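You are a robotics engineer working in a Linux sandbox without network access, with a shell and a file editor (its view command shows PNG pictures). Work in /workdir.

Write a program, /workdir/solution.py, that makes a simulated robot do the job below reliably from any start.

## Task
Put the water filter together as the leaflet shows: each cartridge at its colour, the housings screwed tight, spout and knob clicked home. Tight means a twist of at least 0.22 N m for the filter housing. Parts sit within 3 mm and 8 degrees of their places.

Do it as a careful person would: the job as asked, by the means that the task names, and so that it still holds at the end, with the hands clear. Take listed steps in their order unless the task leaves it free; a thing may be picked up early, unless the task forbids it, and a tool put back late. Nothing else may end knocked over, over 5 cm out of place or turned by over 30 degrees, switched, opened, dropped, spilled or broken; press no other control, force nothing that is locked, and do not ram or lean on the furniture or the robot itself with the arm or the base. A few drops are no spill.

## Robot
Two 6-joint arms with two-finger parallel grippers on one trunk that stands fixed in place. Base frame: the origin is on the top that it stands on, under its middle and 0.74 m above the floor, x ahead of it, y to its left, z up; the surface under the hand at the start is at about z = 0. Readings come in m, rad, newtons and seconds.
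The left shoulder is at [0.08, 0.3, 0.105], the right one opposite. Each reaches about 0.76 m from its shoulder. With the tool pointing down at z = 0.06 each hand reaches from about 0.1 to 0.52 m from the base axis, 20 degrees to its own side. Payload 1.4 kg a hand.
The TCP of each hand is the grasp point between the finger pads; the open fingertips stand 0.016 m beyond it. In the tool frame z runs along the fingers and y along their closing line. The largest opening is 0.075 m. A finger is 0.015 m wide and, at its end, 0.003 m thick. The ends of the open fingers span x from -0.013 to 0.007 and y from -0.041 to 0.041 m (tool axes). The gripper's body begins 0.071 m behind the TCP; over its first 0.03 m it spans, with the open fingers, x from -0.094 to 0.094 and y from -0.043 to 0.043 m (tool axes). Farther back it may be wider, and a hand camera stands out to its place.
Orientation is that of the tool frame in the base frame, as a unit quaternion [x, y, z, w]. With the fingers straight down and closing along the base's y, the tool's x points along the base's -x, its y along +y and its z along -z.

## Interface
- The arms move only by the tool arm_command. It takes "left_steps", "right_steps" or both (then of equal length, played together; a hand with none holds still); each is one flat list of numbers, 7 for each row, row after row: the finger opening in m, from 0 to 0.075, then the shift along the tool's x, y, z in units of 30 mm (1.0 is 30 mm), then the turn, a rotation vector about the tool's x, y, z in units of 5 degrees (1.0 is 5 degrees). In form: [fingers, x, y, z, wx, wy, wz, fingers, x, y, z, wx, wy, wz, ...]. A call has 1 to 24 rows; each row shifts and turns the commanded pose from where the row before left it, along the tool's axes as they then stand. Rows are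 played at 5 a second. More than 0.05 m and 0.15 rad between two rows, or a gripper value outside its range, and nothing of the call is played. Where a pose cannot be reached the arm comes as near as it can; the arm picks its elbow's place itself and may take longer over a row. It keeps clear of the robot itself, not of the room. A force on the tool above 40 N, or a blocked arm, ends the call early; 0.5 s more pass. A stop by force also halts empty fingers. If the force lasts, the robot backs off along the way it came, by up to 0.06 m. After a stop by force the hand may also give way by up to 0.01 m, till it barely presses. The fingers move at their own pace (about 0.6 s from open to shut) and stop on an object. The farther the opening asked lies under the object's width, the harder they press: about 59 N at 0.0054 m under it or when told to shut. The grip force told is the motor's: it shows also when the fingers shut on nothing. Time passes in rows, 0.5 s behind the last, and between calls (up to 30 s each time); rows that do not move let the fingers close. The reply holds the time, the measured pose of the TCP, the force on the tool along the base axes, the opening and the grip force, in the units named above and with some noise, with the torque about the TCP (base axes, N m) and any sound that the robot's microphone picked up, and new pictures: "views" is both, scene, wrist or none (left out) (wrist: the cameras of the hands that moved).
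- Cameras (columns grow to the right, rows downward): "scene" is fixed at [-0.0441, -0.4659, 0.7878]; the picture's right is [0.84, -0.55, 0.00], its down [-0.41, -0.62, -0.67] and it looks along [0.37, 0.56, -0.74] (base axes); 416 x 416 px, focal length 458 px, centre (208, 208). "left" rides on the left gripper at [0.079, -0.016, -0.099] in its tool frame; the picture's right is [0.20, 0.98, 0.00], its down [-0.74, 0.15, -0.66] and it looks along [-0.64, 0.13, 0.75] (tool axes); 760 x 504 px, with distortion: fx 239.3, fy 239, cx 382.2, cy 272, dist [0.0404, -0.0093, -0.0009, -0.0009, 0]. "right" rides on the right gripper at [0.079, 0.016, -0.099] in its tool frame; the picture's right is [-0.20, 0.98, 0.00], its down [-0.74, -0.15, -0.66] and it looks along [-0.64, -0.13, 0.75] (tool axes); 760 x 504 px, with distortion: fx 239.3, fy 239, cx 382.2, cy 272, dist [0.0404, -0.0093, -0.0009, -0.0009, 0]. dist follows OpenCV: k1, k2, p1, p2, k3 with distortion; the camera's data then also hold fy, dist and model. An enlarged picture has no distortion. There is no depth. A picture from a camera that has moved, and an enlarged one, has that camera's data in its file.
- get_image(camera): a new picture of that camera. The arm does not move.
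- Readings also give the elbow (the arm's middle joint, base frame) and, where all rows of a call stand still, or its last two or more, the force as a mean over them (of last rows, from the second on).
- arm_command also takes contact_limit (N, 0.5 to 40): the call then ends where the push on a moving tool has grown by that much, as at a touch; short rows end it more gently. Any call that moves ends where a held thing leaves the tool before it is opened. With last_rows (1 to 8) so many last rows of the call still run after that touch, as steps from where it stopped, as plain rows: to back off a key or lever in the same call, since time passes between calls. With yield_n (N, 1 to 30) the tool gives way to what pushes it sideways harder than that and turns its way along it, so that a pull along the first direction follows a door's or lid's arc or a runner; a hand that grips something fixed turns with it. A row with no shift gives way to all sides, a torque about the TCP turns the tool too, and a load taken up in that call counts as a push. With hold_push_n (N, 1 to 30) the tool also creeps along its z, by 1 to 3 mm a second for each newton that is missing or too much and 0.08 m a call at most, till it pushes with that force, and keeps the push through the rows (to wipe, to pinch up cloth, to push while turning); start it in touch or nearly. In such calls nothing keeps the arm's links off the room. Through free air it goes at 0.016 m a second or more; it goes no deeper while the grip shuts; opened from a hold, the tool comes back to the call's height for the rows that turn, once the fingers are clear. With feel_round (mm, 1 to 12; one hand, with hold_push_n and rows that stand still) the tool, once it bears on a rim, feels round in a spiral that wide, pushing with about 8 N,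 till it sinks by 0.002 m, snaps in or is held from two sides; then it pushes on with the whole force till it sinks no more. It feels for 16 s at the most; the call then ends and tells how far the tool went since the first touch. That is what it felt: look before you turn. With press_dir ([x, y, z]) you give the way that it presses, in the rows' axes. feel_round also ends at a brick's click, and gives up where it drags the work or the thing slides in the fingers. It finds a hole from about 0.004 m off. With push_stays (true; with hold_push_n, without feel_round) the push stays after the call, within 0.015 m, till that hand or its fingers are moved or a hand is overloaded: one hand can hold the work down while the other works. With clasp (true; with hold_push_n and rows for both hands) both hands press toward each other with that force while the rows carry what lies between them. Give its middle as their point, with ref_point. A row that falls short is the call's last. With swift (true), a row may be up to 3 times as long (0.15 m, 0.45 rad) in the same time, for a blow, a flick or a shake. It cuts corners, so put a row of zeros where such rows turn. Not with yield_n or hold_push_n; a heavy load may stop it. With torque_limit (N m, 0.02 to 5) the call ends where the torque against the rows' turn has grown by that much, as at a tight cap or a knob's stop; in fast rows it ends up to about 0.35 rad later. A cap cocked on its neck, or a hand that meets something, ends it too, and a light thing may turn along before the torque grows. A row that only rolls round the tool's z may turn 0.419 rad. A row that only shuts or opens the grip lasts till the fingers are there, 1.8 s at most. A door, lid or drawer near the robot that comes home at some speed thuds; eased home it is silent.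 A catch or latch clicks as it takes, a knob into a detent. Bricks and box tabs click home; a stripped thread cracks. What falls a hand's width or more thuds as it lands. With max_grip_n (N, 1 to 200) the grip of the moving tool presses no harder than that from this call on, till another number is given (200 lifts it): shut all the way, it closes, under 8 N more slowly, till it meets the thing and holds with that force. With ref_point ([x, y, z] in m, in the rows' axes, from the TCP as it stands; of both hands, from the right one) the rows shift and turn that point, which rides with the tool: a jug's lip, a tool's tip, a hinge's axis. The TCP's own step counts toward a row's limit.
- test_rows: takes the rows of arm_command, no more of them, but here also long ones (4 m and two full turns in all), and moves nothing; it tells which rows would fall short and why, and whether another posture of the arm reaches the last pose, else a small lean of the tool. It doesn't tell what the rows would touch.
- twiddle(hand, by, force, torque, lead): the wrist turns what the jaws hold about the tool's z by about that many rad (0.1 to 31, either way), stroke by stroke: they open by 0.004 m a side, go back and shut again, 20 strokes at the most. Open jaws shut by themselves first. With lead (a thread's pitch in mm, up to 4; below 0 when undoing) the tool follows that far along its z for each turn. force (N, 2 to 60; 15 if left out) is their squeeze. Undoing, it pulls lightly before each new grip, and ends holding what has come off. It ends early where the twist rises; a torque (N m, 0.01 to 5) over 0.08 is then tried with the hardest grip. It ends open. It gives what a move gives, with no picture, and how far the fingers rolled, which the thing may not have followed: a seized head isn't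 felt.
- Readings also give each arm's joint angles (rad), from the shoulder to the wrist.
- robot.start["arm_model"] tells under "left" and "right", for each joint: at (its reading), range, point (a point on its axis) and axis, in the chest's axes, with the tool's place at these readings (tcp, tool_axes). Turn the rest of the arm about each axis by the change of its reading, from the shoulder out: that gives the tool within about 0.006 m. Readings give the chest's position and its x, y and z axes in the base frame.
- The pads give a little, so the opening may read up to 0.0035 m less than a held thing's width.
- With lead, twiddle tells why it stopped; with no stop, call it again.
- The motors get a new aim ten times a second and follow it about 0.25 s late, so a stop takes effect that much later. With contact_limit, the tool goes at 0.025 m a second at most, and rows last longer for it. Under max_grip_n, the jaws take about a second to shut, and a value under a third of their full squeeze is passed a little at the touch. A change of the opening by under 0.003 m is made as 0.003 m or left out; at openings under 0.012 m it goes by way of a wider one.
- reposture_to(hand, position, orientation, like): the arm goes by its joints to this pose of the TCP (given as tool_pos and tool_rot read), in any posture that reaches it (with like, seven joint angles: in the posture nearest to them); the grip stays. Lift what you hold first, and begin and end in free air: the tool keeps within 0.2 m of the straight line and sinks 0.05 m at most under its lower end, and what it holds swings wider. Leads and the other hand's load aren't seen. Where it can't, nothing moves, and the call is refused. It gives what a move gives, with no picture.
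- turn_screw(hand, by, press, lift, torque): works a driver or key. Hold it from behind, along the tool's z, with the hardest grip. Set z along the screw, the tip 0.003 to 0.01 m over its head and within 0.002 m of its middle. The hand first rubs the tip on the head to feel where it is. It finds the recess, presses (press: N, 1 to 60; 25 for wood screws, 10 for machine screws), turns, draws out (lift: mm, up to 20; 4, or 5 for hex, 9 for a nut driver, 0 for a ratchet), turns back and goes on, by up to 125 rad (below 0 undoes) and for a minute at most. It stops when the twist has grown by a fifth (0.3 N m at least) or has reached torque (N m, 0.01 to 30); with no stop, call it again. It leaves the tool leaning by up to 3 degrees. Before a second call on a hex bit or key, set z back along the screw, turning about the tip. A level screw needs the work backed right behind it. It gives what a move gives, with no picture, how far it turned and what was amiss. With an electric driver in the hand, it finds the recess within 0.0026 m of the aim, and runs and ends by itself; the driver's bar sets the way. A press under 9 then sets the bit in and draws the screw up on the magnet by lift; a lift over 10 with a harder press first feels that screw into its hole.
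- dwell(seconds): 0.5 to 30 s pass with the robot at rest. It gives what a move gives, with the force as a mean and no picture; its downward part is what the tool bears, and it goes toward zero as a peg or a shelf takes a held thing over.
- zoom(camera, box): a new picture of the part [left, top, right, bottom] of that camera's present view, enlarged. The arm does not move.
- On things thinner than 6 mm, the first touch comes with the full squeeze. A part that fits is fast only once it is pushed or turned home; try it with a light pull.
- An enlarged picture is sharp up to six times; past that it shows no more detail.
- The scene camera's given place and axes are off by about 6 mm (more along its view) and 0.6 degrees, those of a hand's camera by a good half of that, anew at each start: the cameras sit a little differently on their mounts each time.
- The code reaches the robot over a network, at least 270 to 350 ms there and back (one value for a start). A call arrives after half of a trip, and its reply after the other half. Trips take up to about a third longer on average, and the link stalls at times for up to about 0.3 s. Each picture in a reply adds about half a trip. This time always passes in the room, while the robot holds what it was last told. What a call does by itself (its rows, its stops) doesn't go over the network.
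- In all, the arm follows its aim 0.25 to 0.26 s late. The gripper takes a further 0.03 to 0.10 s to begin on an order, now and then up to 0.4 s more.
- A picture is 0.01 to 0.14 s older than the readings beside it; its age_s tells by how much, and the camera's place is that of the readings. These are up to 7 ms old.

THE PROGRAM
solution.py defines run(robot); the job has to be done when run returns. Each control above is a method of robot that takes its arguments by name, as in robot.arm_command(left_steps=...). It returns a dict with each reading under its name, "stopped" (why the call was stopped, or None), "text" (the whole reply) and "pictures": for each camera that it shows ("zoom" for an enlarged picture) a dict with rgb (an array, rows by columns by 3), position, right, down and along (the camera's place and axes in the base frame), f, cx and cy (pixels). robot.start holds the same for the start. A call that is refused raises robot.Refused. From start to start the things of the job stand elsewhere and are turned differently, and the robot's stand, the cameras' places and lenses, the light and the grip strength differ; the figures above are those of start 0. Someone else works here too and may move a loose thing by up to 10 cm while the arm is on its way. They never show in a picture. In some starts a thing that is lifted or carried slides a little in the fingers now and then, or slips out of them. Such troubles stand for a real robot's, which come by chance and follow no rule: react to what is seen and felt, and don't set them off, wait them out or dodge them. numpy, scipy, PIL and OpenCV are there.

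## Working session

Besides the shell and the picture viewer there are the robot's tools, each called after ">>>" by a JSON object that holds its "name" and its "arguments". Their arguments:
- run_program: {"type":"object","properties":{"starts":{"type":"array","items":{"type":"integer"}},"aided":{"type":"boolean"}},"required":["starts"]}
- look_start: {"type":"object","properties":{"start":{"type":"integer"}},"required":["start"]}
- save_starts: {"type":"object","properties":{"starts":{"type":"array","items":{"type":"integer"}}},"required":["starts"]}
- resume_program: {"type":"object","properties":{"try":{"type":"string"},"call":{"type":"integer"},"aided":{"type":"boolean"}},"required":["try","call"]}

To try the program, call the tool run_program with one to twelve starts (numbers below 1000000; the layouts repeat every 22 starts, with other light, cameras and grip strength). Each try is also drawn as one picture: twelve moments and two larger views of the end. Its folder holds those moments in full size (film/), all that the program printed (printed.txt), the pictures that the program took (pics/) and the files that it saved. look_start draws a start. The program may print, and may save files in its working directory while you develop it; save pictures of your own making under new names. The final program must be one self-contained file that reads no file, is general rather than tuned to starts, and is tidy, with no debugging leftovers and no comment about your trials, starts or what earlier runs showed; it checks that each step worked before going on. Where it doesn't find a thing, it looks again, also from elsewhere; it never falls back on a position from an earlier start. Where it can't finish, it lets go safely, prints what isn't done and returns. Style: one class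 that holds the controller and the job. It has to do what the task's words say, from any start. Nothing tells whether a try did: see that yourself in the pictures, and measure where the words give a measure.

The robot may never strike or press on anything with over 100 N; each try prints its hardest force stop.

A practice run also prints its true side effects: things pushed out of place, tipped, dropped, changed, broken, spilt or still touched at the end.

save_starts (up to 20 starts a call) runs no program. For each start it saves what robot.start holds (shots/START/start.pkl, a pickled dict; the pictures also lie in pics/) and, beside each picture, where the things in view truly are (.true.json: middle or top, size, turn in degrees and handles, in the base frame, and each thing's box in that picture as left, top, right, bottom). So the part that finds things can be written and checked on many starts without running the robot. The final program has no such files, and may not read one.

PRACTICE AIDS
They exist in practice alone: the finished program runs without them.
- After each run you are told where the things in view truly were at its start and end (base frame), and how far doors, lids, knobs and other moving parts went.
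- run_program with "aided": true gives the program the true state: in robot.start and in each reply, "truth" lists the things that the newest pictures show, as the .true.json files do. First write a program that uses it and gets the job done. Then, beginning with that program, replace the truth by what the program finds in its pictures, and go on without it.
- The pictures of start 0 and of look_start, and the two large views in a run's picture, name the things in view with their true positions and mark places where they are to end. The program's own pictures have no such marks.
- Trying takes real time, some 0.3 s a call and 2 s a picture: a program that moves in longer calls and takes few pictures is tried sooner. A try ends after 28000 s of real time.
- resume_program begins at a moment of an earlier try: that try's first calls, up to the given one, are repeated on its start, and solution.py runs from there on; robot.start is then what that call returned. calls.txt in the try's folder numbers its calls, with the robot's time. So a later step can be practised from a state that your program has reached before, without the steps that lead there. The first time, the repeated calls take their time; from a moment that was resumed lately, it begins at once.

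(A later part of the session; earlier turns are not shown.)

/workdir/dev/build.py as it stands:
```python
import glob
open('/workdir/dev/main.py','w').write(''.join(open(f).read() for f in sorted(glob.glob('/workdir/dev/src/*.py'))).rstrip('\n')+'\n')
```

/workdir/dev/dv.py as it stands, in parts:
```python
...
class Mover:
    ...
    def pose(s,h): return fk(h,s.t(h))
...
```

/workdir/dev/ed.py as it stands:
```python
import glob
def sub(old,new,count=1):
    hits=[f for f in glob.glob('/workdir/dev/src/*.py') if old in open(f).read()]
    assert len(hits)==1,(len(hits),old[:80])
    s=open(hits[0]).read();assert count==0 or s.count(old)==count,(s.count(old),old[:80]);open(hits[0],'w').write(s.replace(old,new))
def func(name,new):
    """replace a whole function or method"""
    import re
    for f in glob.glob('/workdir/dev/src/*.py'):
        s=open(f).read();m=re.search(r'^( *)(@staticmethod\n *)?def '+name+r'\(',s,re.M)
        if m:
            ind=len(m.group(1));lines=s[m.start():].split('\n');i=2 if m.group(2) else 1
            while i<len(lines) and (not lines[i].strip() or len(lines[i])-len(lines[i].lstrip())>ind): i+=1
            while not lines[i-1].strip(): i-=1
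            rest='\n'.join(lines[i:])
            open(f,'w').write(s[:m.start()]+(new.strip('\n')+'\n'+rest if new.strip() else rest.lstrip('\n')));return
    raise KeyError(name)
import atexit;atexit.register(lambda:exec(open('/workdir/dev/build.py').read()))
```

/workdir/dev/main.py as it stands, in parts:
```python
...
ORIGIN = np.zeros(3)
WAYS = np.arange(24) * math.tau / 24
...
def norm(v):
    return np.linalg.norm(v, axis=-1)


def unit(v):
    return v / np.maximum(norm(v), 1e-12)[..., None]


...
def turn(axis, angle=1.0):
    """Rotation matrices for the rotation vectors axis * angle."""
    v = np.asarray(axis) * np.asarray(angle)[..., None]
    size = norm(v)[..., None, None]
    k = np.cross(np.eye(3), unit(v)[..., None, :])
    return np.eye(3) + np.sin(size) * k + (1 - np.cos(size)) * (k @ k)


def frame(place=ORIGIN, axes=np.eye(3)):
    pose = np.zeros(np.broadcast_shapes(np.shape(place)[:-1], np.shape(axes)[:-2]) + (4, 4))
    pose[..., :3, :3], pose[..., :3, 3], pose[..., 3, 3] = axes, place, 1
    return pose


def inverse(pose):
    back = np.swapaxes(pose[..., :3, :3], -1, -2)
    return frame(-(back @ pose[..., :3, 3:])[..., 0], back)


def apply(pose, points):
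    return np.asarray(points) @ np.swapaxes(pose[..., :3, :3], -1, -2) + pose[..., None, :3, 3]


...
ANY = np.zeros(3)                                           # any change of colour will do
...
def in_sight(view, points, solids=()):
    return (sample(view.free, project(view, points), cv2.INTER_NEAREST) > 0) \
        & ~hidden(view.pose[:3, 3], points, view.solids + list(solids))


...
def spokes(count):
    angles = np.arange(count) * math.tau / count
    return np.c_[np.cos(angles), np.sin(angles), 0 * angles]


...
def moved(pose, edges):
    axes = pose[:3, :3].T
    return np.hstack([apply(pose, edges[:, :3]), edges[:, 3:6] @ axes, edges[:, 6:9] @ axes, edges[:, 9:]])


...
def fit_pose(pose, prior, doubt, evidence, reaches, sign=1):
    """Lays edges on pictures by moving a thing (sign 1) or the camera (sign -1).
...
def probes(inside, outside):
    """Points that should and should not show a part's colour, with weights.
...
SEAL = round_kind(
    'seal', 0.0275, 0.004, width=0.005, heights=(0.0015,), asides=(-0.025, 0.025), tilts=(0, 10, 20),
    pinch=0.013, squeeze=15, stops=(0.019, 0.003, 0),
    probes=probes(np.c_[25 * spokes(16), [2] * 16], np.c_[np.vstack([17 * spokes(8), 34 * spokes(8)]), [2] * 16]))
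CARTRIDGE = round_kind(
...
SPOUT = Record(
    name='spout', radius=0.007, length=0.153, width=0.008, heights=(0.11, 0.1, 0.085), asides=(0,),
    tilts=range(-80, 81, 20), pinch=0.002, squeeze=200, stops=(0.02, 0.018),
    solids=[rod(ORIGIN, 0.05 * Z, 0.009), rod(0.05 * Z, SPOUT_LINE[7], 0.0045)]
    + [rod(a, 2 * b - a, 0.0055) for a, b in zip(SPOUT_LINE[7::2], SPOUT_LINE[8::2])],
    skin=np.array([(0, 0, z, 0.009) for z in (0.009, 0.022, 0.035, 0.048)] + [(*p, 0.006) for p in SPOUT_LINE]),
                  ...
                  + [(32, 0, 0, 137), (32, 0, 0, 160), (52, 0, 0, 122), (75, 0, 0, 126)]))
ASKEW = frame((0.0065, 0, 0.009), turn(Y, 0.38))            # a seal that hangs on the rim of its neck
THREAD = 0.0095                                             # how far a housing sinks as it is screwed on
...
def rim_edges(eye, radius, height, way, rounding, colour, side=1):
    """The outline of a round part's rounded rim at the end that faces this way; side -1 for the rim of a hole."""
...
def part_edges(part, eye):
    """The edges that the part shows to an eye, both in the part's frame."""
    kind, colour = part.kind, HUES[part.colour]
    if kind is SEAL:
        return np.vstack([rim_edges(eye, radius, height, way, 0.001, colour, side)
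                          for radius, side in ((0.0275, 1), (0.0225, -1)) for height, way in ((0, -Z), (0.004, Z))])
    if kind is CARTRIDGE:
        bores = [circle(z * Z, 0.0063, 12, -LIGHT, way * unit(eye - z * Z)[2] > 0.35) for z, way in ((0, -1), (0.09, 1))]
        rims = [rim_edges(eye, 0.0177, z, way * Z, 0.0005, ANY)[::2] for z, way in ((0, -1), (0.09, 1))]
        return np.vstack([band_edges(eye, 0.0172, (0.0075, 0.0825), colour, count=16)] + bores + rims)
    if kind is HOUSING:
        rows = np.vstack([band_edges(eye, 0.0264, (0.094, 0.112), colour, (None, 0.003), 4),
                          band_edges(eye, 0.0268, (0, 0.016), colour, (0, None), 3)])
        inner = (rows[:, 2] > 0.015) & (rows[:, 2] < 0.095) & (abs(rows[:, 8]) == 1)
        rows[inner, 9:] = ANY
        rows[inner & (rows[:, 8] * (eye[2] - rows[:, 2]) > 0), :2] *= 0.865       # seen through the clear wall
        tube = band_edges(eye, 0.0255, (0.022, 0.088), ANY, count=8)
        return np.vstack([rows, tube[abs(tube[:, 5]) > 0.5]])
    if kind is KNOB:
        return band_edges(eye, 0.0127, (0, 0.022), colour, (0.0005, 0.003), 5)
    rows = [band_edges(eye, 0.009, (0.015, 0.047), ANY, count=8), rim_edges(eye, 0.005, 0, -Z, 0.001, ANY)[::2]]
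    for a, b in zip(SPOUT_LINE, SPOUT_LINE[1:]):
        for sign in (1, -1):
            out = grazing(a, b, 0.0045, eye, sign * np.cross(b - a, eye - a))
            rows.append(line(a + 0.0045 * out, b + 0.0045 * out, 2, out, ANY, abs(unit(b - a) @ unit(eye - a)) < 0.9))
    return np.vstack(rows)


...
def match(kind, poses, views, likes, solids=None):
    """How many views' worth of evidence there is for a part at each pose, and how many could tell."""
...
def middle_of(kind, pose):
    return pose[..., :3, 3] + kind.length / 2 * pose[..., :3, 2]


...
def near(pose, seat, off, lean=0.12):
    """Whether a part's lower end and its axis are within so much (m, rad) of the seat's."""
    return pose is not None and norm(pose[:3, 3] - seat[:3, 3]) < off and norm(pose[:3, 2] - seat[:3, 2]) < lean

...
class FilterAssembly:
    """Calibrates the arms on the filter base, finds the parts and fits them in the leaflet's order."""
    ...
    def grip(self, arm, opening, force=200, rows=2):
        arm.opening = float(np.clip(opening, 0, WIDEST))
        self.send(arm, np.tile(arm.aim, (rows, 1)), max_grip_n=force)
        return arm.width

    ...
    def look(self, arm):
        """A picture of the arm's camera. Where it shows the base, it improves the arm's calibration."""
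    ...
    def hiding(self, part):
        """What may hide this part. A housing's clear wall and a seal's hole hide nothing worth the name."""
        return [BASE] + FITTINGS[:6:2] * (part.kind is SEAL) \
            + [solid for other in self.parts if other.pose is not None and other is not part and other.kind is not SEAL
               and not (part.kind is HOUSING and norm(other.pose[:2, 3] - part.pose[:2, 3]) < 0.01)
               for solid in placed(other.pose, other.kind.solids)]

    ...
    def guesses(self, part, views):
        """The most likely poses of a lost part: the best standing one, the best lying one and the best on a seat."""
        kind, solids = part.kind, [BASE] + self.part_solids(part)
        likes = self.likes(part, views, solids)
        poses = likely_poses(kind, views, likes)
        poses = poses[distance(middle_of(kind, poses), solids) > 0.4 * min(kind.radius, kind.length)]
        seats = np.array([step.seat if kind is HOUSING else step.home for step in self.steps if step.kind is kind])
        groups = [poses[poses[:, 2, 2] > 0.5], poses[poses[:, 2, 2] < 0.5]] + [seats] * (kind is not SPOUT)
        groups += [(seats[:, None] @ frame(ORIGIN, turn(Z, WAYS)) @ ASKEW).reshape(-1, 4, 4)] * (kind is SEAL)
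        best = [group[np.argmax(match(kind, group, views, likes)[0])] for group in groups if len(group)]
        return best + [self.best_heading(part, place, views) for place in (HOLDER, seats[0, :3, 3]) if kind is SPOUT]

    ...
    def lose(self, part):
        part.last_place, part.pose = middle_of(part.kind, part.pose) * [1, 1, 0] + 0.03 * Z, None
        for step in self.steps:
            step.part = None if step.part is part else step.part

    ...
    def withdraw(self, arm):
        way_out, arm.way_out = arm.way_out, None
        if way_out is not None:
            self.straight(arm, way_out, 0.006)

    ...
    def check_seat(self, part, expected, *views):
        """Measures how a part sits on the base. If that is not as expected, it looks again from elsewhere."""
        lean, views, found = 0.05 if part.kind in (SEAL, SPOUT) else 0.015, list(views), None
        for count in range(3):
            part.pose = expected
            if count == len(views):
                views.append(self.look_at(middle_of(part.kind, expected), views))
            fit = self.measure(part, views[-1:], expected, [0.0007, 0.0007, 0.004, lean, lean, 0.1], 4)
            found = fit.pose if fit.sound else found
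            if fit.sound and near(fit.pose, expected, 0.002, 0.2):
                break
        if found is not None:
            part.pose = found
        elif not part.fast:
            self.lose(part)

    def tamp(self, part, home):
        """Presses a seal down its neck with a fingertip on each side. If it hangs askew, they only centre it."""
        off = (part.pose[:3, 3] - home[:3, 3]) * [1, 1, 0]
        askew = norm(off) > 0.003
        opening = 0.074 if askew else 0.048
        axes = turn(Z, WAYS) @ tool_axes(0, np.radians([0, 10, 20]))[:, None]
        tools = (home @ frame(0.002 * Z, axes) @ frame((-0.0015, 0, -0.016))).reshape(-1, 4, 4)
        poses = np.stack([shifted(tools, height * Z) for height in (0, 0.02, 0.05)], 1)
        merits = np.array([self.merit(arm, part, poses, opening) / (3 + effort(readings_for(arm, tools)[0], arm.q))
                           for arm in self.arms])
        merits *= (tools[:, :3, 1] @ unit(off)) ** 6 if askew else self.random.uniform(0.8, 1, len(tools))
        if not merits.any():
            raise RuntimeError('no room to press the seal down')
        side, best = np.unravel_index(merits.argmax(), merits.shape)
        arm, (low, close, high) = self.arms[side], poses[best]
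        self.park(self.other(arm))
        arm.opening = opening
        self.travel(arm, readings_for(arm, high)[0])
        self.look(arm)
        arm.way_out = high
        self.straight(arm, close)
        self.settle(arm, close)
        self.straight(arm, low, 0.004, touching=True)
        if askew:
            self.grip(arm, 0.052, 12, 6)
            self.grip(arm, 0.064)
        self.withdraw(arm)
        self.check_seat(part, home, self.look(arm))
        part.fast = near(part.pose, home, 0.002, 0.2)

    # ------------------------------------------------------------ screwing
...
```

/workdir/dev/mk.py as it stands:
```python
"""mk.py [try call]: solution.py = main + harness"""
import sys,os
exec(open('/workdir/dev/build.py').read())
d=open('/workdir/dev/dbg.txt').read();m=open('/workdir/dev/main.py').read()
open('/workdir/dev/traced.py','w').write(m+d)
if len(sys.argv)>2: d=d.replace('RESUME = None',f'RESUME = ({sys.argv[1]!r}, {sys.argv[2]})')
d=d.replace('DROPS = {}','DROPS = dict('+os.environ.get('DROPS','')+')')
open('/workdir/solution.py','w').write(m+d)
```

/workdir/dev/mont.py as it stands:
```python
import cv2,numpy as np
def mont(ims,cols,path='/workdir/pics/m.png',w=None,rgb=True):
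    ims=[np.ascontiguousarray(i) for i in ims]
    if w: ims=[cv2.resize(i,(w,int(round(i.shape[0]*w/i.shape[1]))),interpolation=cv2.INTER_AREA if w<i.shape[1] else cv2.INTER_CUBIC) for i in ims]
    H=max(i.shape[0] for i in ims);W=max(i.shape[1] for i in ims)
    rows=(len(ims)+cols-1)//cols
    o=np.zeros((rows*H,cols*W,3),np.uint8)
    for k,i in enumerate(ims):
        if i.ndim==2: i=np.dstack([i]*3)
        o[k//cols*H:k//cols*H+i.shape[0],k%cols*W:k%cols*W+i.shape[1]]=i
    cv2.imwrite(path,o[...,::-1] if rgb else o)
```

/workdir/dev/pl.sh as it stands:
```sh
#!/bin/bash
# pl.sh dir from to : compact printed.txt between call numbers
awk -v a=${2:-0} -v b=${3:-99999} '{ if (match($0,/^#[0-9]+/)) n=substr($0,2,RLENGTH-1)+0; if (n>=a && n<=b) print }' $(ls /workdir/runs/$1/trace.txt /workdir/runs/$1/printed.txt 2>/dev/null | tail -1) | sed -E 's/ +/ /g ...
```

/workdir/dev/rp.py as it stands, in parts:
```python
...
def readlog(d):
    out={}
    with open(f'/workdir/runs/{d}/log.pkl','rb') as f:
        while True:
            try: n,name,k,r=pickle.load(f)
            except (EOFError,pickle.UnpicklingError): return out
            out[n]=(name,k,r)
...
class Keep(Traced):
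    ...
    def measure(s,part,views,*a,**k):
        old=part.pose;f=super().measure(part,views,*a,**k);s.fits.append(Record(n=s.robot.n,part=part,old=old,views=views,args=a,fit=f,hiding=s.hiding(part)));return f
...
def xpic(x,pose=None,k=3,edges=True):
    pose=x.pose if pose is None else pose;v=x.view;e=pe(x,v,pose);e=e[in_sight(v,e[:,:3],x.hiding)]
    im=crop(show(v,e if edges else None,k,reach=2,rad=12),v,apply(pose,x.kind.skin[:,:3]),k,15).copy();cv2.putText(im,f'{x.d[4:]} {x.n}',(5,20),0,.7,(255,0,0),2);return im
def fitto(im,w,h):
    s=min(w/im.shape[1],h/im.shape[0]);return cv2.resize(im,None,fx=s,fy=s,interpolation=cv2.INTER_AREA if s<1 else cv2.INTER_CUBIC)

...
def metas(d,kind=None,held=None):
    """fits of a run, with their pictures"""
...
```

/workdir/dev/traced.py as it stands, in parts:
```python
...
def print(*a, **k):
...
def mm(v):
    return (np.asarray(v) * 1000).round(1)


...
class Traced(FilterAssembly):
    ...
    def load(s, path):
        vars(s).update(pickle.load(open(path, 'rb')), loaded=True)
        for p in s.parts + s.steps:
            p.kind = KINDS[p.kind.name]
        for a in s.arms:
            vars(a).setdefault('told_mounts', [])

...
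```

```bash
cd /workdir/dev; for d in 043_start10 043_start19; do N=900 ./pl.sh $d 46 220 | cut -c1-170 | grep -B14 -A16 -m1 "seal n1 .*UNSOUND"; echo; done
```

```text
#97 247s look l 108 0.79 
 inspect H0 [46, 38, 32] 1.00 of 39 [134. 11.9 48. ] ax [-1. 6. 1000.] moved [-1. -0.5 0.6] ERR [-1. 1.9 0. ] tilt 0.3/1
#99 254s look l 209 0.95 
 inspect H0 [56, 48, 42] 1.00 of 39 [0.9 34.2 94.2] ax [-5. 6. 1000.] moved [-0.3 0.1 -0.2] ERR [-2.1 0.2 1.2] tilt 0.4/0
#102 260s lower 19.0 [-0.3 38.8 83.3] ax [-0. -4. 1000.]
#103 260s look l 211 0.96 
 inspect H0 [55, 47, 41] 1.00 of 39 [0.2 39. 83.2] ax [-2. -4. 1000.] moved [0.1 0. -0.1] ERR [-1.8 1. 0.2] tilt 0.3/0
#108 268s lower 3.0 [-0.4 37.1 67.2] ax [4. -1. 1000.]
#109 268s look l 213 0.95 
 inspect H0 [54, 46, 40] 1.00 of 39 [-0.3 38.1 67.6] ax [4. -2. 1000.] moved [-0.2 0. 0.2] ERR [-2.3 1.1 1.6] tilt 0.3/0
#115 277s lower 0 [0.6 37.5 67.4] ax [-4. 2. 1000.]
#117 282s === step 1 black seal try 2
#120 284s look l 186 0.9 
#127 295s look l 186 0.89 
 black seal n1 10 0.36 -0.12/0.50 UNSOUND [-0. 37.7 51.1] ax [-23. -12. 1000.] moved [-0.1 -0.3 5.6] ERR [-1.1 0.7 -2.9] tilt 1.5/18
#129 301s look l 177 0.96 
 black seal n1 18 0.90 0.50/0.50 [0.6 38.1 47.4] ax [32. -12. 999.] moved [0.7 0.1 1.9] ERR [-0.3 1.1 -6.6] tilt 2.0/18
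#131 307s look l 140 0.91 
 black seal n1 7 0.37 0.12/0.35 UNSOUND [0.2 37.7 48.2] ax [11. -47. 999.] moved [0.2 -0.4 2.7] ERR [-0.8 0.6 -5.8] tilt 2.8/18
#131 307s === step 1 black seal try 3
#134 312s look l 187 0.96 
#139 321s look l 188 0.96 
 black seal n1 27 1.00 0.41/0.50 [-0.4 38. 43.6] ax [-5. 11. 1000.] moved [-0.4 0.1 -1.9] ERR [0.6 -0.9 -2.4] tilt 0.7/0
#139 321s === step 1 black seal try 4
#140 321s === step 2 black seal try 1
#141 321s take black seal [134.9 194.9 19. ] ax [-0. -0. 1000.] left tilt 10 at [-25. -1.3 14.5]
#144 332s look l 59 0.86 
 black seal n1 44 0.69 0.25/0.55 [134.4 193.6 19.8] ax [2. -4. 1000.] moved [-0.4 -1.2 0.8] ERR [-0.6 -1.4 0.8] tilt 0.3/0
#148 341s shut 5.4 16.9
#150 343s look l 44 0.83 
 inspect H0 [45, 38, 32] 0.86 of 43 [131.2 194.3 49.4] ax [5. -9. 1000.] moved [-0.2 1.1 1. ] ERR [-0.8 -0.7 0.4] tilt 0.6/0

#122 302s look l 123 0.69 
 inspect H0 [52, 44, 39] 0.98 of 41 [134.6 197. 51.7] ax [-19. 7. 1000.] moved [-0.9 -0.4 1.3] ERR [-0.4 3.1 0.7] tilt 1.2/2
#125 311s look l 119 0.89 
 inspect H0 [59, 51, 45] 1.00 of 41 [0.5 -42.4 94.9] ax [-6. 1. 1000.] moved [-0.1 0. 0.1] ERR [-1.5 1.6 0.9] tilt 0.3/1
#126 314s lower 19.0 [-0.7 -43.9 83.2] ax [-0. 0. 1000.]
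#127 314s look l 122 0.92 
 inspect H0 [59, 51, 45] 1.00 of 41 [-0.8 -43.6 83.7] ax [1. -2. 1000.] moved [-0.1 0.1 0.1] ERR [-1.8 1.4 1.7] tilt 0.1/1
#129 318s lower 3.0 [-0.1 -44.3 67. ] ax [1. 1. 1000.]
#130 318s look l 120 0.88 
 inspect H0 [58, 50, 45] 1.00 of 41 [-0.4 -44. 66.6] ax [2. -1. 1000.] moved [-0. 0. 0.] ERR [-2.4 2. 1.6] tilt 0.1/0
#132 323s lower 0 [0.6 -44.2 64.6] ax [2. 2. 1000.]
#134 327s === step 2 black seal try 2
#137 330s look l 187 0.94 
#142 338s look l 185 0.93 
 black seal n1 11 0.37 -0.26/0.49 UNSOUND [-0.2 -44.7 49.7] ax [-14. 28. 1000.] moved [-0.2 -0.6 4.2] ERR [-2.2 0.4 -5.3] tilt 1.8/19
#144 345s look l 229 0.97 
 black seal n1 22 0.85 0.44/0.44 [0.8 -45. 46.6] ax [12. 7. 1000.] moved [0.8 -1. 1.1] ERR [-1.2 -0. -8.4] tilt 0.8/19
#144 345s === step 2 black seal try 3
#145 345s === step 3 yellow cartridge try 1
#146 345s take yellow cartridge [-78.1 200.8 10. ] ax [-0. 0. 1000.] left tilt 15 at [0.2 0. 63.2]
#148 353s look l 156 0.94 
 yellow cartridge n1 81 0.98 0.92/1.00 [-78.2 200.8 9.7] ax [-6. -2. 1000.] moved [-0.4 -0. -0.3] ERR [-0.5 -0.3 -0.3] tilt 0.4/0
#154 364s shut 34.8 33.9
#156 366s look l 146 0.91 
 inspect H0 [74, 66, 61] 0.95 of 61 [-77. 200. 38.5] ax [-3. 0. 1000.] moved [0.3 -0. -0.4] ERR [-0.2 1. -1.5] tilt 0.2/0
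#158 374s look l 226 0.98 
 inspect H0 [68, 60, 56] 0.92 of 61 [0.6 119.3 94.2] ax [6. -6. 1000.] moved [-0. -0. 0.] ERR [-0.2 1. -0.8] tilt 0.5/0
#159 377s lower 24.0 [0.2 120. 86.1] ax [3. -2. 1000.]
#160 377s look l 221 0.97 
 inspect H0 [69, 61, 55] 0.90 of 61 [-0.2 119.5 86.6] ax [1. -1. 1000.] moved [-0.1 0.1 0.2] ERR [-0.2 0.4 -0.4] tilt 0.1/0
#163 382s lower 22.0 [0.3 120.1 83.6] ax [-0. 1. 1000.]
```

```bash
cd /workdir/dev; cat > w9.py <<'E'
from rp import *
rows=[]
for d in ['043_start10','043_start15','043_start16','043_start17','043_start18','043_start19','044_start24','044_start26','044_start28','044_start33']:
    seen=set()
    with open(f'/workdir/runs/{d}/fits.meta','rb') as h:
        L=[]
        while True:
            try: x=pickle.load(h)
            except EOFError: break
            if x.kind=='seal' and x.held and x.n not in seen and x.true is not None:
                seen.add(x.n);L.append(x)
    for x in L:
        if not 0.06<x.pose[2,3]<0.075: continue
        v=x.views[0];m=middle_of(SEAL,x.pose);e=m-x.true;ray=unit(m-v.pose[:3,3]);side=unit(np.cross(ray,Z));up=np.cross(side,ray)
        print(d,x.n,'err',mm(e),'ray',mm(ray).round(),'along/side/up',mm([e@ray,e@side,e@up]));rows.append([*e,e@ray,e@side,e@up])
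print(mm(np.mean(rows,0)),mm(np.std(rows,0)))
E
python w9.py; grep -h "tilt [0-9.]*/[0-9]*$" ../runs/043_start19/trace.txt | grep -i "seal" | tail -3; grep -c . ../runs/043_start19/trace.txt
```

```text
043_start10 66 err [-1.  -0.1  0.2] ray [ 710.   61. -701.] along/side/up [-0.8  0.  -0.5]
043_start10 109 err [-2.   0.5  1.3] ray [ 740.  -90. -667.] along/side/up [-2.4 -0.2 -0.5]
043_start10 157 err [-1.7  1.8  1.8] ray [ 593. -412. -692.] along/side/up [-3.  -0.5 -0.4]
043_start15 63 err [-1.3  0.1  0.6] ray [ 597. -210. -774.] along/side/up [-1.2  0.4 -0.6]
043_start15 96 err [-0.7  1.   1.1] ray [ 273. -553. -787.] along/side/up [-1.6  0.2 -0.3]
043_start15 134 err [-1.2  0.9  0.2] ray [ 557. -462. -690.] along/side/up [-1.3  0.1 -0.9]
043_start16 64 err [-1.3 -0.8  1.4] ray [ 567.  293. -770.] along/side/up [-2.   0.1 -0.3]
043_start16 100 err [-2.2 -0.   1. ] ray [ 648.  -22. -761.] along/side/up [-2.2  0.1 -1.1]
043_start16 130 err [-1.4  1.3  1.3] ray [ 468. -366. -804.] along/side/up [-2.2 -0.2 -0.7]
043_start17 61 err [-1.8 -0.8  1.6] ray [ 619.  117. -777.] along/side/up [-2.4  0.5 -0.5]
043_start17 99 err [-1.4 -0.5  1.4] ray [ 562.  281. -778.] along/side/up [-2.  -0.2 -0.3]
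043_start17 136 err [-1.3  1.6  1.4] ray [ 274. -577. -769.] along/side/up [-2.3  0.5 -0.6]
043_start18 62 err [-1.  -0.4  0.7] ray [ 603.  129. -788.] along/side/up [-1.2  0.2 -0.4]
043_start18 96 err [-1.1  0.2  0.9] ray [ 644.  -46. -763.] along/side/up [-1.4 -0.2 -0.3]
043_start18 134 err [-1.3 -0.   0.5] ray [ 583. -196. -788.] along/side/up [-1.2  0.4 -0.6]
043_start19 63 err [-1.8  0.4  0.9] ray [ 743. -105. -661.] along/side/up [-2.  -0.1 -0.5]
043_start19 100 err [-2.   0.3  1.3] ray [ 689. -293. -663.] along/side/up [-2.4  0.5 -0.4]
043_start19 130 err [-2.3  1.1  1.7] ray [ 582. -467. -666.] along/side/up [-3.   0.5 -0.4]
044_start24 58 err [-1.3  0.2  0.4] ray [ 638.  -47. -768.] along/side/up [-1.1 -0.1 -0.7]
044_start24 90 err [-1.1  0.7 -0.1] ray [ 530. -354. -770.] along/side/up [-0.8 -0.  -1.1]
044_start24 141 err [-0.2  1.1 -0.3] ray [ 291. -566. -771.] along/side/up [-0.4 -0.3 -1. ]
044_start26 58 err [-0.8 -0.8  0.4] ray [ 613.  146. -777.] along/side/up [-1.   0.6 -0.5]
044_start26 90 err [-1.6 -0.3  0.7] ray [ 610.  -11. -792.] along/side/up [-1.5  0.3 -0.8]
044_start26 120 err [-1.7  0.5  0.8] ray [ 586. -185. -789.] along/side/up [-1.7  0.  -0.9]
044_start28 89 err [ 0.8 -1.   2.4] ray [-186.  372. -909.] along/side/up [-2.7  0.3 -0.1]
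044_start28 118 err [-1.4  0.6 -0.3] ray [ 686. -274. -674.] along/side/up [-0.9 -0.  -1.3]
044_start28 157 err [-1.1  0.8  0.6] ray [ 584. -465. -665.] along/side/up [-1.4  0.1 -0.4]
044_start33 68 err [-1.7 -0.5  1.3] ray [ 624.  126. -772.] along/side/up [-2.1  0.1 -0.6]
044_start33 97 err [-1.7  0.2  1. ] ray [ 645.  -40. -763.] along/side/up [-1.9 -0.1 -0.6]
044_start33 128 err [-1.5  0.7  1. ] ray [ 588. -215. -780.] along/side/up [-1.8 -0.1 -0.6]
[-1.3  0.3  0.9 -1.7  0.1 -0.6] [0.6 0.7 0.6 0.7 0.3 0.3]
        measure black seal n1 good 45 share 0.71 score 0.56/0.65  [134.5 197.5  19.7] ax [   1.    2. 1000.] moved [-0.3  3.2  0.7] ERR [-0.5  2.5  0.7] tilt 0.1/0
        measure black seal n1 good 11 share 0.37 score -0.26/0.49 UNSOUND [ -0.2 -44.7  49.7] ax [ -14.   28. 1000.] moved [-0.2 -0.6  4.2] ERR [-2.2  0.4 -5.3] tilt 1.8/19
        measure black seal n1 good 22 share 0.85 score 0.44/0.44  [  0.8 -45.   46.6] ax [  12.    7. 1000.] moved [ 0.8 -1.   1.1] ERR [-1.2 -0.  -8.4] tilt 0.8/19
420
```

```bash
cd /workdir/dev; cat > w9.py <<'E'
from rp import *
L=[]
for d in ['043_start10','043_start15','043_start16','043_start18','043_start19','044_start24','044_start26','044_start33']:
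    seen=set()
    for x in metas(d,'seal',True):
        if x.n not in seen and x.true is not None and 0.06<x.pose[2,3]<0.09:
            seen.add(x.n);x.view.colours=None;L.append(x)
print(len(L))
def edges(eye,ro,ri,th,rd):
    return np.vstack([rim_edges(eye, radius, height, way, rd, ANY, side)
                          for radius, side in ((ro, 1), (ri, -1)) for height, way in ((0.002-th/2, -Z), (0.002+th/2, Z))])
for P in [(0.0275,0.0225,0.004,0.001),(0.02785,0.0228,0.004,0.001),(0.028,0.0225,0.004,0.001),(0.028,0.023,0.004,0.001),(0.028,0.023,0.004,0.0005),(0.028,0.023,0.005,0.002),(0.028,0.023,0.004,0.002)]:
    rows=[]
    for x in L:
        v=x.view
        def ev(pose,_):
            e=moved(pose,edges(apply(inverse(pose),v.pose[None,:3,3])[0],*P));return [(v,e[in_sight(v,e[:,:3],x.hiding)])]
        f=fit_pose(x.pose,x.pose,np.diag([0.004]*3+[0.03]*3)**2,ev,(5,3,2,2))
        m=middle_of(SEAL,f.pose);e=m-x.true;ray=unit(m-v.pose[:3,3]);side=unit(np.cross(ray,Z));up=np.cross(side,ray)
        rows.append([e@ray,e@side,e@up,f.support/1000,math.acos(f.pose[2,2])])
    print(P,mm(np.mean(rows,0)),mm(np.std(rows,0)))
mont([fitto(xpic(x,k=4),480,400) for x in L[:3]]+[fitto(xpic(x,k=4,edges=False),480,400) for x in L[:3]],3) if 0 else None
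E
python w9.py; grep -n "def mont" -A10 tool.py
```

```text
48
(0.0275, 0.0225, 0.004, 0.001) [-1.9  0.1 -0.6 54.9  7.1] [0.4 0.2 0.3 2.9 4.7]
(0.02785, 0.0228, 0.004, 0.001) [-0.5  0.2 -0.6 54.8  8.7] [0.4 0.3 0.3 2.9 5. ]
(0.028, 0.0225, 0.004, 0.001) [-0.5  0.1 -0.6 55.1  7.4] [0.4 0.3 0.3 3.1 4.8]
(0.028, 0.023, 0.004, 0.001) [ 0.3  0.2 -0.6 54.3 10.3] [0.4 0.3 0.3 2.8 5.1]
(0.028, 0.023, 0.004, 0.0005) [ 0.3  0.2 -0.6 54.4  9.9] [0.4 0.3 0.3 2.7 5.1]
(0.028, 0.023, 0.005, 0.002) [ 0.1  0.2 -0.6 51.9 11. ] [0.5 0.3 0.3 2.7 4.8]
(0.028, 0.023, 0.004, 0.002) [ 0.2  0.2 -0.6 47.6 10.7] [0.5 0.3 0.3 2.7 4.6]
```

```bash
cd /workdir/dev; cat > w10.py <<'E'
from rp import *
import collections
R=collections.defaultdict(list)
for d in ['043_start10','043_start15','043_start16','043_start17','043_start18','043_start19','044_start24','044_start26','044_start28','044_start33','044_start23']:
    seen=set()
    for x in metas(d,None,True):
        if x.n in seen or x.true is None or x.kind is SEAL or abs(x.pose[0,3])>0.04 or x.pose[2,2]<0.98: continue
        seen.add(x.n);v=x.view;part=Record(kind=x.kind,colour=x.colour)
        def ev(pose,_):
            e=moved(pose,part_edges(part,apply(inverse(pose),v.pose[None,:3,3])[0]));e[:,9:]=ANY;return [(v,e[in_sight(v,e[:,:3],x.hiding)])]
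        f=fit_pose(x.pose,x.pose,np.diag([0.004]*3+[0.02]*3)**2,ev,(5,3,2,2))
        row=[]
        for pose in (x.pose,f.pose):
            m=middle_of(x.kind,pose)+(0.029*pose[:3,0]+0.0025*pose[:3,2] if x.kind is SPOUT else 0)
            e=m-x.true;ray=unit(m-v.pose[:3,3]);side=unit(np.cross(ray,Z));up=np.cross(side,ray);row+=[e@ray,e@side,e@up]
        if norm(row[:3])<0.008: R[x.kind.name].append(row)
for k,r in R.items(): print(k,len(r),'mean',mm(np.mean(r,0)),'std',mm(np.std(r,0)))
E
python w10.py
```

```text
cartridge 79 mean [ 0.5  0.  -0.9  0.7  0.  -0.9] std [0.8 0.3 0.5 0.9 0.3 0.5]
housing 141 mean [ 1.   0.  -0.7  1.   0.1 -0.7] std [1.1 0.5 0.7 1.1 0.4 0.7]
knob 25 mean [ 0.4  0.1 -0.6  0.3  0.1 -0.6] std [1.9 0.6 0.6 1.8 0.5 0.6]
spout 20 mean [0.6 0.8 1.9 0.6 0.8 1.8] std [0.9 1.  0.4 1.1 1.  0.5]
```

```bash
cd /workdir/dev; cat > e.py <<'E'
from ed import *
sub("((0.0275, 1), (0.0225, -1))","((0.028, 1), (0.023, -1))")
sub("'seal', 0.0275, 0.004, width=0.005, heights=(0.0015,), asides=(-0.025, 0.025)","'seal', 0.028, 0.004, width=0.005, heights=(0.0015,), asides=(-0.0255, 0.0255)")
sub("probes(np.c_[25 * spokes(16)","probes(np.c_[25.5 * spokes(16)")
sub("ASKEW = frame((0.0065, 0, 0.009), turn(Y, 0.38))            # a seal that hangs on the rim of its neck",
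"""# The ways in which a seal can hang on the rim of its neck.
ASKEW = np.vstack([frame(ORIGIN, turn(Z, WAYS)) @ frame((off, 0, rise), turn(Y, tilt))
                   for off, rise, tilt in ((0.001, 0.0075, 0.32), (0.0065, 0.0095, 0.39))])""")
sub("(seats[:, None] @ frame(ORIGIN, turn(Z, WAYS)) @ ASKEW).reshape(-1, 4, 4)","np.vstack(seats[:, None] @ ASKEW)")
E
python e.py; cat > w11.py <<'E'
from rp import *
j=Traced.__new__(Traced)
for d in ['043_start10','043_start19','044_start23','046_start23','043_start15','043_start16','043_start17','043_start18','044_start24','044_start26','044_start28','044_start33']:
    log=readlog(d)
    for x in metas(d,'seal',False):
        if len(x.views)>1 or len(x.args)<3 or x.args[2]!=4: continue
        v=x.view;home=x.args[0];part=Record(kind=SEAL,colour='black',pose=home)
        j.parts=[part];j.arms=[];j.random=np.random.default_rng(0);j.hiding=lambda p:x.hiding
        likes=j.likes(part,[v]);A=home@ASKEW;sc=match(SEAL,A,[v],likes,x.hiding)[0];o=[]
        for part.pose,sp in((home,[0.0007,0.0007,0.004,0.05,0.05,0.1]),(A[sc.argmax()],[0.002,0.002,0.002,0.06,0.06,0.1])):
            f=FilterAssembly.measure(j,part,[v],part.pose,sp,4)
            o.append(f'good {f.good} sh {f.share:.2f} sup {f.support:.0f} sc {f.score:.2f}/{f.telling:.2f} {"" if f.sound else "U"} t {math.degrees(math.acos(f.pose[2,2])):.0f} e {mm(middle_of(SEAL,f.pose)-x.true).round()}')
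        print(d[2:3]+d[9:],x.n,'z',mm(x.true[2]),' | '.join(o))
E
python w11.py
```

```text
310 80 z 48.0 good 26 sh 1.00 sup 32 sc 0.56/0.56  t 1 e [ 1. -0. -4.] | good 26 sh 0.70 sup 19 sc 0.32/0.68  t 15 e [-0.  0.  4.]
310 82 z 48.0 good 26 sh 0.87 sup 23 sc 0.50/0.50  t 1 e [ 0.  1. -2.] | good 26 sh 0.63 sup 5 sc 0.25/0.75  t 13 e [ 0. -2.  8.]
310 127 z 56.0 good 16 sh 0.50 sup -4 sc -0.12/0.50 U t 3 e [-1.  1. -3.] | good 29 sh 0.94 sup 37 sc 0.50/0.50  t 18 e [ 0. -0. -2.]
310 129 z 56.0 good 16 sh 0.76 sup 11 sc 0.50/0.50  t 3 e [-0.  1. -6.] | good 32 sh 0.89 sup 27 sc 0.75/0.75  t 18 e [-0.  1. -2.]
310 131 z 56.0 good 7 sh 0.33 sup -6 sc -0.08/0.36 U t 1 e [-1.  1. -8.] | good 22 sh 0.69 sup 19 sc 0.56/0.57  t 18 e [-0. -0. -2.]
310 139 z 48.0 good 27 sh 1.00 sup 33 sc 0.49/0.56  t 1 e [ 1. -1. -4.] | good 32 sh 0.71 sup 24 sc 0.20/0.75  t 18 e [-0.  0.  6.]
310 176 z 48.0 good 28 sh 0.97 sup 35 sc 0.56/0.56  t 1 e [ 1. -0. -3.] | good 25 sh 0.62 sup 9 sc 0.31/0.81  t 16 e [-0.  0.  5.]
319 79 z 48.0 good 27 sh 1.00 sup 34 sc 0.56/0.56  t 1 e [ 1. -0. -3.] | good 34 sh 0.76 sup 30 sc 0.25/0.75  t 18 e [-1.  1.  6.]
319 111 z 48.0 good 26 sh 0.87 sup 31 sc 0.56/0.56  t 1 e [ 1. -1. -3.] | good 22 sh 0.55 sup 10 sc 0.22/0.69  t 15 e [-0. -1.  5.]
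319 142 z 57.0 good 14 sh 0.44 sup -6 sc -0.20/0.55 U t 2 e [-2.  1. -3.] | good 32 sh 0.94 sup 45 sc 0.50/0.50  t 20 e [ 1. -0. -2.]
319 144 z 57.0 good 29 sh 0.91 sup 19 sc 0.56/0.56  t 2 e [-2. -0. -6.] | good 42 sh 1.00 sup 53 sc 0.88/0.88  t 21 e [-0. -0. -4.]
423 75 z 48.0 good 26 sh 0.96 sup 33 sc 0.50/0.50  t 0 e [ 1. -0. -3.] | good 33 sh 0.72 sup 22 sc 0.24/0.74  t 20 e [-0.  1.  7.]
423 110 z 48.0 good 26 sh 0.93 sup 30 sc 0.50/0.50  t 0 e [ 0. -1. -2.] | good 31 sh 0.70 sup 17 sc 0.25/0.75  t 19 e [-0.  1.  5.]
423 203 z 59.0 good 11 sh 0.39 sup -3 sc 0.03/0.56 U t 1 e [  6.   5. -13.] | good 51 sh 0.84 sup 57 sc 1.00/1.00  t 24 e [ 0.  0. -2.]
423 205 z 59.0 good 17 sh 0.57 sup 7 sc -0.30/0.55 U t 1 e [ 6.  4. -6.] | good 44 sh 0.86 sup 48 sc 0.67/0.69  t 22 e [ 0. -1. -3.]
423 207 z 59.0 good 9 sh 0.27 sup -13 sc -0.36/0.51 U t 0 e [  6.   5. -12.] | good 56 sh 0.97 sup 78 sc 0.75/0.88  t 22 e [ 1. -1. -3.]
423 329 z 58.0 good 9 sh 0.30 sup -15 sc 0.42/0.54 U t 1 e [  5.   4. -12.] | good 50 sh 0.83 sup 61 sc 1.00/1.00  t 22 e [ 1. -0. -1.]
423 331 z 58.0 good 23 sh 0.77 sup 9 sc -0.12/0.50  t 3 e [ 5.  4. -5.] | good 50 sh 0.94 sup 66 sc 0.81/0.81  t 22 e [ 1. -1. -2.]
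423 333 z 58.0 good 15 sh 0.41 sup -6 sc -0.12/0.56 U t 1 e [ 5.  5. -2.] | good 48 sh 0.84 sup 59 sc 0.78/0.88  t 23 e [ 0.  0. -2.]
423 346 z 58.0 good 13 sh 0.41 sup -5 sc 0.29/0.50  t 1 e [ 4.  6. -5.] | good 50 sh 0.83 sup 63 sc 0.96/1.00  t 22 e [ 0.  1. -2.]
423 348 z 58.0 good 8 sh 0.24 sup -14 sc -0.13/0.49 U t 0 e [ 4.  6. -9.] | good 53 sh 0.93 sup 69 sc 0.82/0.82  t 22 e [ 1. -0. -2.]
423 350 z 58.0 good 19 sh 0.59 sup 5 sc -0.01/0.38 U t 0 e [ 4.  5. -9.] | good 54 sh 0.92 sup 72 sc 1.00/1.00  t 23 e [-0.  0. -2.]
423 360 z 58.0 good 18 sh 0.58 sup -9 sc 0.14/0.49  t 2 e [-0.  2. -8.] | good 46 sh 0.90 sup 61 sc 0.80/0.81  t 22 e [ 0. -0. -2.]
423 362 z 58.0 good 23 sh 0.72 sup 15 sc 0.56/0.56  t 3 e [ -1.   4. -14.] | good 43 sh 0.77 sup 46 sc 0.78/0.88  t 20 e [-0.  1. -4.]
423 364 z 58.0 good 14 sh 0.41 sup -14 sc 0.47/0.56  t 4 e [ 2.  4. -8.] | good 45 sh 0.78 sup 37 sc 0.75/0.88  t 23 e [ 1.  2. -2.]
423 372 z 57.0 good 18 sh 0.55 sup 1 sc 0.38/0.56  t 1 e [ 1.  2. -5.] | good 26 sh 0.55 sup 5 sc 0.77/0.77  t 19 e [ 0.  3. -2.]
623 203 z 59.0 good 13 sh 0.48 sup 2 sc 0.18/0.55  t 1 e [  6.   5. -13.] | good 53 sh 0.85 sup 58 sc 0.91/1.00  t 23 e [ 1.  0. -2.]
315 81 z 48.0 good 27 sh 1.00 sup 34 sc 0.50/0.50  t 1 e [ 0. -1. -3.] | good 32 sh 0.78 sup 23 sc 0.38/0.62  t 17 e [-1. -0.  5.]
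315 114 z 48.0 good 27 sh 1.00 sup 30 sc 0.50/0.50  t 1 e [ 1. -1. -3.] | good 32 sh 0.74 sup 25 sc 0.25/0.75  t 18 e [-0.  1.  6.]
315 148 z 48.0 good 27 sh 0.93 sup 31 sc 0.56/0.56  t 1 e [ 1. -2. -3.] | good 29 sh 0.67 sup 14 sc 0.19/0.68  t 16 e [-1. -0.  6.]
316 78 z 48.0 good 24 sh 0.86 sup 28 sc 0.50/0.50  t 1 e [ 1.  0. -3.] | good 28 sh 0.60 sup 16 sc 0.25/0.75  t 16 e [-1. -1.  7.]
316 112 z 48.0 good 27 sh 1.00 sup 33 sc 0.56/0.56  t 1 e [ 1.  0. -3.] | good 35 sh 0.81 sup 29 sc 0.24/0.66  t 15 e [-1. -0.  6.]
316 144 z 48.0 good 26 sh 0.96 sup 33 sc 0.50/0.50  t 1 e [ 1. -1. -3.] | good 34 sh 0.74 sup 30 sc 0.25/0.75  t 17 e [-1. -0.  6.]
317 76 z 48.0 good 26 sh 1.00 sup 33 sc 0.56/0.56  t 1 e [ 1. -0. -3.] | good 27 sh 0.71 sup 19 sc 0.42/0.58  t 14 e [-1.  0.  5.]
317 113 z 48.0 good 28 sh 0.97 sup 35 sc 0.50/0.50  t 1 e [ 1. -0. -3.] | good 27 sh 0.71 sup 18 sc 0.48/0.60  t 16 e [-0. -0.  4.]
317 155 z 48.0 good 27 sh 1.00 sup 36 sc 0.56/0.56  t 1 e [ 0. -1. -3.] | good 33 sh 0.72 sup 23 sc 0.25/0.75  t 18 e [-1.  1.  7.]
318 74 z 48.0 good 25 sh 1.00 sup 28 sc 0.50/0.50  t 1 e [ 1. -0. -3.] | good 26 sh 0.70 sup 19 sc 0.31/0.69  t 16 e [-0. -0.  5.]
318 77 z 48.0 good 23 sh 1.00 sup 31 sc 0.50/0.50  t 1 e [ 0. -0.  1.] | good 33 sh 0.73 sup 27 sc 0.46/0.67  t 18 e [1. 0. 5.]
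318 112 z 48.0 good 25 sh 1.00 sup 31 sc 0.50/0.50  t 1 e [ 1. -0. -2.] | good 35 sh 0.83 sup 35 sc 0.36/0.63  t 16 e [-0. -0.  5.]
318 145 z 48.0 good 26 sh 1.00 sup 32 sc 0.50/0.50  t 1 e [ 1. -0. -4.] | good 36 sh 0.84 sup 32 sc 0.31/0.69  t 17 e [-0.  1.  5.]
318 148 z 48.0 good 26 sh 0.96 sup 31 sc 0.50/0.50  t 2 e [ 0.  0. -1.] | good 30 sh 0.73 sup 20 sc 0.31/0.69  t 15 e [ 1. -0.  6.]
424 70 z 48.0 good 28 sh 1.00 sup 37 sc 0.56/0.56  t 1 e [-0. -0. -1.] | good 26 sh 0.79 sup 24 sc 0.50/0.62  t 13 e [-2.  0.  5.]
424 101 z 48.0 good 26 sh 0.96 sup 32 sc 0.56/0.56  t 1 e [ 0. -0. -3.] | good 26 sh 0.68 sup 20 sc 0.40/0.65  t 15 e [-1.  0.  5.]
424 156 z 48.0 good 27 sh 1.00 sup 35 sc 0.50/0.50  t 1 e [ 1.  0. -1.] | good 29 sh 0.72 sup 20 sc 0.29/0.71  t 17 e [1. 1. 5.]
426 69 z 48.0 good 26 sh 1.00 sup 28 sc 0.50/0.50  t 1 e [ 1. -1. -4.] | good 31 sh 0.72 sup 22 sc 0.31/0.69  t 18 e [-0.  1.  5.]
426 71 z 48.0 good 23 sh 1.00 sup 33 sc 0.50/0.50  t 0 e [1. 0. 1.] | good 30 sh 0.77 sup 26 sc 0.60/0.74  t 19 e [ 2. -0.  5.]
426 74 z 48.0 good 25 sh 0.81 sup 23 sc 0.56/0.56  t 1 e [ 1.  1. -2.] | good 30 sh 0.64 sup 17 sc 0.30/0.70  t 14 e [-1. -2.  7.]
426 101 z 48.0 good 25 sh 1.00 sup 33 sc 0.50/0.50  t 1 e [-0. -0. -1.] | good 31 sh 0.79 sup 28 sc 0.38/0.63  t 15 e [-1.  0.  5.]
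426 137 z 48.0 good 25 sh 0.96 sup 30 sc 0.50/0.50  t 1 e [ 0. -0. -2.] | good 31 sh 0.76 sup 19 sc 0.32/0.68  t 19 e [-1. -1.  5.]
428 100 z 48.0 good 23 sh 0.82 sup 27 sc 0.50/0.50  t 0 e [ 0.  1. -3.] | good 29 sh 0.66 sup 16 sc 0.25/0.75  t 19 e [ 0. -1.  6.]
428 133 z 48.0 good 24 sh 1.00 sup 32 sc 0.50/0.50  t 1 e [-0.  0. -1.] | good 34 sh 0.83 sup 29 sc 0.39/0.64  t 14 e [-0.  2.  6.]
428 173 z 48.0 good 27 sh 0.96 sup 33 sc 0.50/0.50  t 1 e [-0. -0. -2.] | good 24 sh 0.59 sup 11 sc 0.12/0.75  t 18 e [-2.  0.  6.]
433 79 z 48.0 good 28 sh 1.00 sup 32 sc 0.56/0.56  t 1 e [ 1.  0. -3.] | good 31 sh 0.70 sup 27 sc 0.31/0.69  t 16 e [-1. -1.  6.]
433 107 z 48.0 good 25 sh 0.96 sup 30 sc 0.56/0.56  t 1 e [ 1. -1. -3.] | good 30 sh 0.68 sup 26 sc 0.25/0.75  t 18 e [-0. -0.  5.]
433 139 z 48.0 good 25 sh 1.00 sup 30 sc 0.56/0.56  t 1 e [ 0. -1. -4.] | good 32 sh 0.74 sup 24 sc 0.25/0.75  t 16 e [-1.  0.  6.]
433 141 z 48.0 good 32 sh 1.00 sup 44 sc 0.44/0.44  t 0 e [-0. -0. -0.] | good 40 sh 1.00 sup 51 sc 0.94/0.94  t 18 e [-1. -2.  5.]
```

```bash
cd /workdir/dev; cat > e.py <<'E'
from ed import *
sub('''        """Presses a seal down its neck with a fingertip on each side. If it hangs askew, they only centre it."""
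        off = (part.pose[:3, 3] - home[:3, 3]) * [1, 1, 0]
        askew = norm(off) > 0.003
        opening = 0.074 if askew else 0.048
''','''        """Presses a seal down its neck with a fingertip on each side. If it hangs aside, they only centre it."""
        aside, lean = norm(part.pose[:2, 3] - home[:2, 3]) > 0.0035, part.pose[:3, 2] * [1, 1, 0]
        opening = 0.074 if aside else 0.049
''')
sub("(tools[:, :3, 1] @ unit(off)) ** 6 if askew else","(tools[:, :3, 1] @ unit(lean)) ** 6 if norm(lean) > 0.15 else")
sub("""        if askew:
            self.grip(arm, 0.052, 12, 6)
            self.grip(arm, 0.064)
        self.withdraw(arm)
        self.check_seat(part, home, self.look(arm))
        part.fast = near(part.pose, home, 0.002, 0.2)
""",'''        if aside:
            self.grip(arm, 0.053, 12, 6)
            self.grip(arm, 0.064)
        self.withdraw(arm)
        self.check_seal(part, home, [self.look(arm)])

    def check_seal(self, part, home, views):
        """Measures a seal as lying flat round its neck and as hanging on its rim, and believes the better fit."""
        scores = match(SEAL, home @ ASKEW, views, self.likes(part, views), self.hiding(part))[0]
        fits = []
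        for part.pose, aside, up in ((home, 0.0007, 0.004), (home @ ASKEW[scores.argmax()], 0.002, 0.002)):
            fits.append(self.measure(part, views, part.pose, [aside, aside, up, 0.05, 0.05, 0.1], 4))
        best = max(fits, key=lambda fit: fit.support + 40 * (2 * fit.score - fit.telling))
        part.fast = best.share > 0.7 and best is fits[0] and best.pose[2, 3] < home[2, 3] + 0.002
        part.pose = home if part.fast else best.pose
        if best.share < 0.6:
            self.lose(part)
''')
sub("0.05 if part.kind in (SEAL, SPOUT) else 0.015","0.05 if part.kind is SPOUT else 0.015")
E
python e.py; DROPS="until=2" python mk.py 044_start23 196
```

```text
(no output)
```

>>> {"name": "resume_program", "arguments": {"try": "044_start23", "call": 196, "aided": true}}

```text
start 23: the program ran to its end; ended at 561 s after 29 calls; force stops 0; side effects: none; picture: runs/047_start23/film.png
truly, at the start (base frame, m): housing seal middle [0.415, 0.24, 0.021], turned -90.0 degrees; sediment cartridge middle [0.254, 0.248, 0.055], turned 47.0 degrees; housing seal middle [0.415, 0.148, 0.021], turned -90.0 degrees; carbon cartridge middle [0.301, 0.327, 0.055], turned -11.0 degrees; housing seal middle [0.415, 0.056, 0.021], turned -90.0 degrees; ceramic cartridge middle [0.223, 0.36, 0.055], turned 135.0 degrees; filter housing middle [0.221, -0.169, 0.037], turned 86.0 degrees; filter housing middle [0.217, -0.306, 0.037], turned 172.0 degrees; filter housing middle [0.413, -0.269, 0.037], turned 91.0 degrees; filter spout middle [0.43, -0.148, 0.087], turned -90.0 degrees; flow knob middle [0.473, -0.101, 0.021], turned 45.0 degrees; grey filter board middle [0.355, 0.045, 0.014], turned -90.0 degrees; water filter base middle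 [0.28, 0.045, 0.046], turned -90.0 degrees; leaflet middle [0.639, 0.047, 0.133], turned -92.0 degrees
truly, at the end (base frame, m): housing seal middle [0.281, 0.001, 0.048], turned -137.0 degrees; sediment cartridge middle [0.254, 0.248, 0.055], turned 47.0 degrees; housing seal middle [0.279, 0.165, 0.048], turned -32.0 degrees; carbon cartridge middle [0.301, 0.327, 0.055], turned -11.0 degrees; housing seal middle [0.279, 0.083, 0.048], turned -40.0 degrees; ceramic cartridge middle [0.223, 0.36, 0.055], turned 135.0 degrees; filter housing middle [0.221, -0.169, 0.037], turned 86.0 degrees; filter housing middle [0.217, -0.306, 0.037], turned 172.0 degrees; filter housing middle [0.413, -0.269, 0.037], turned 91.0 degrees; filter spout middle [0.43, -0.149, 0.087], turned -90.0 degrees; flow knob middle [0.473, -0.101, 0.021], turned 45.0 degrees; water filter base middle [0.28, 0.045, 0.046], turned -90.0 degrees; grey filter board middle [0.355, 0.045, 0.014], turned -90.0 degrees; leaflet middle [0.639, 0.047, 0.133], turned -92.0 degrees
```

```bash
cd /workdir/dev; N=400 ./pl.sh 047_start23 196 400 | cut -c1-190 | head -70
```

```text
#196 507s === step 2 black seal try 3
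#197 507s tamp [0. -44. 53.5] ax [0. 0. 1000.]
#199 510s look l 178 0.95 
#206 521s look l 176 0.95 
 black seal n1 14 0.52 0.15/0.53 [-0.2 -43.8 43.2] ax [17. 10. 1000.] moved [-0.1 0.3 -2.3] ERR [5.9 5.3 -13.8] tilt 1.1/23
 black seal n1 52 0.85 0.91/1.00 [-5.6 -47.8 55.1] ax [-347. -175. 921.] moved [0.7 -2.3 0.1] ERR [-0.3 0.9 -2. ] tilt 22.9/23
#206 521s === step 2 black seal try 4
#207 521s tamp [-5.6 -47.8 55.1] ax [-347. -175. 921.]
#212 540s look r 197 0.97 
#223 559s look r 198 0.99 
 black seal n1 25 0.83 0.50/0.50 [0.6 -43.3 44.4] ax [6. 21. 1000.] moved [0.7 0.7 -1.1] ERR [-0.3 0.7 -1.6] tilt 1.2/0
 black seal n1 22 0.51 0.19/0.69 [1.1 -44. 52. ] ax [-225. -256. 940.] moved [1.8 0.7 -1. ] ERR [-0.4 -0.5 5.9] tilt 19.9/0
#223 559s === step 2 black seal try 5
#225 559s end; cpu 4
```

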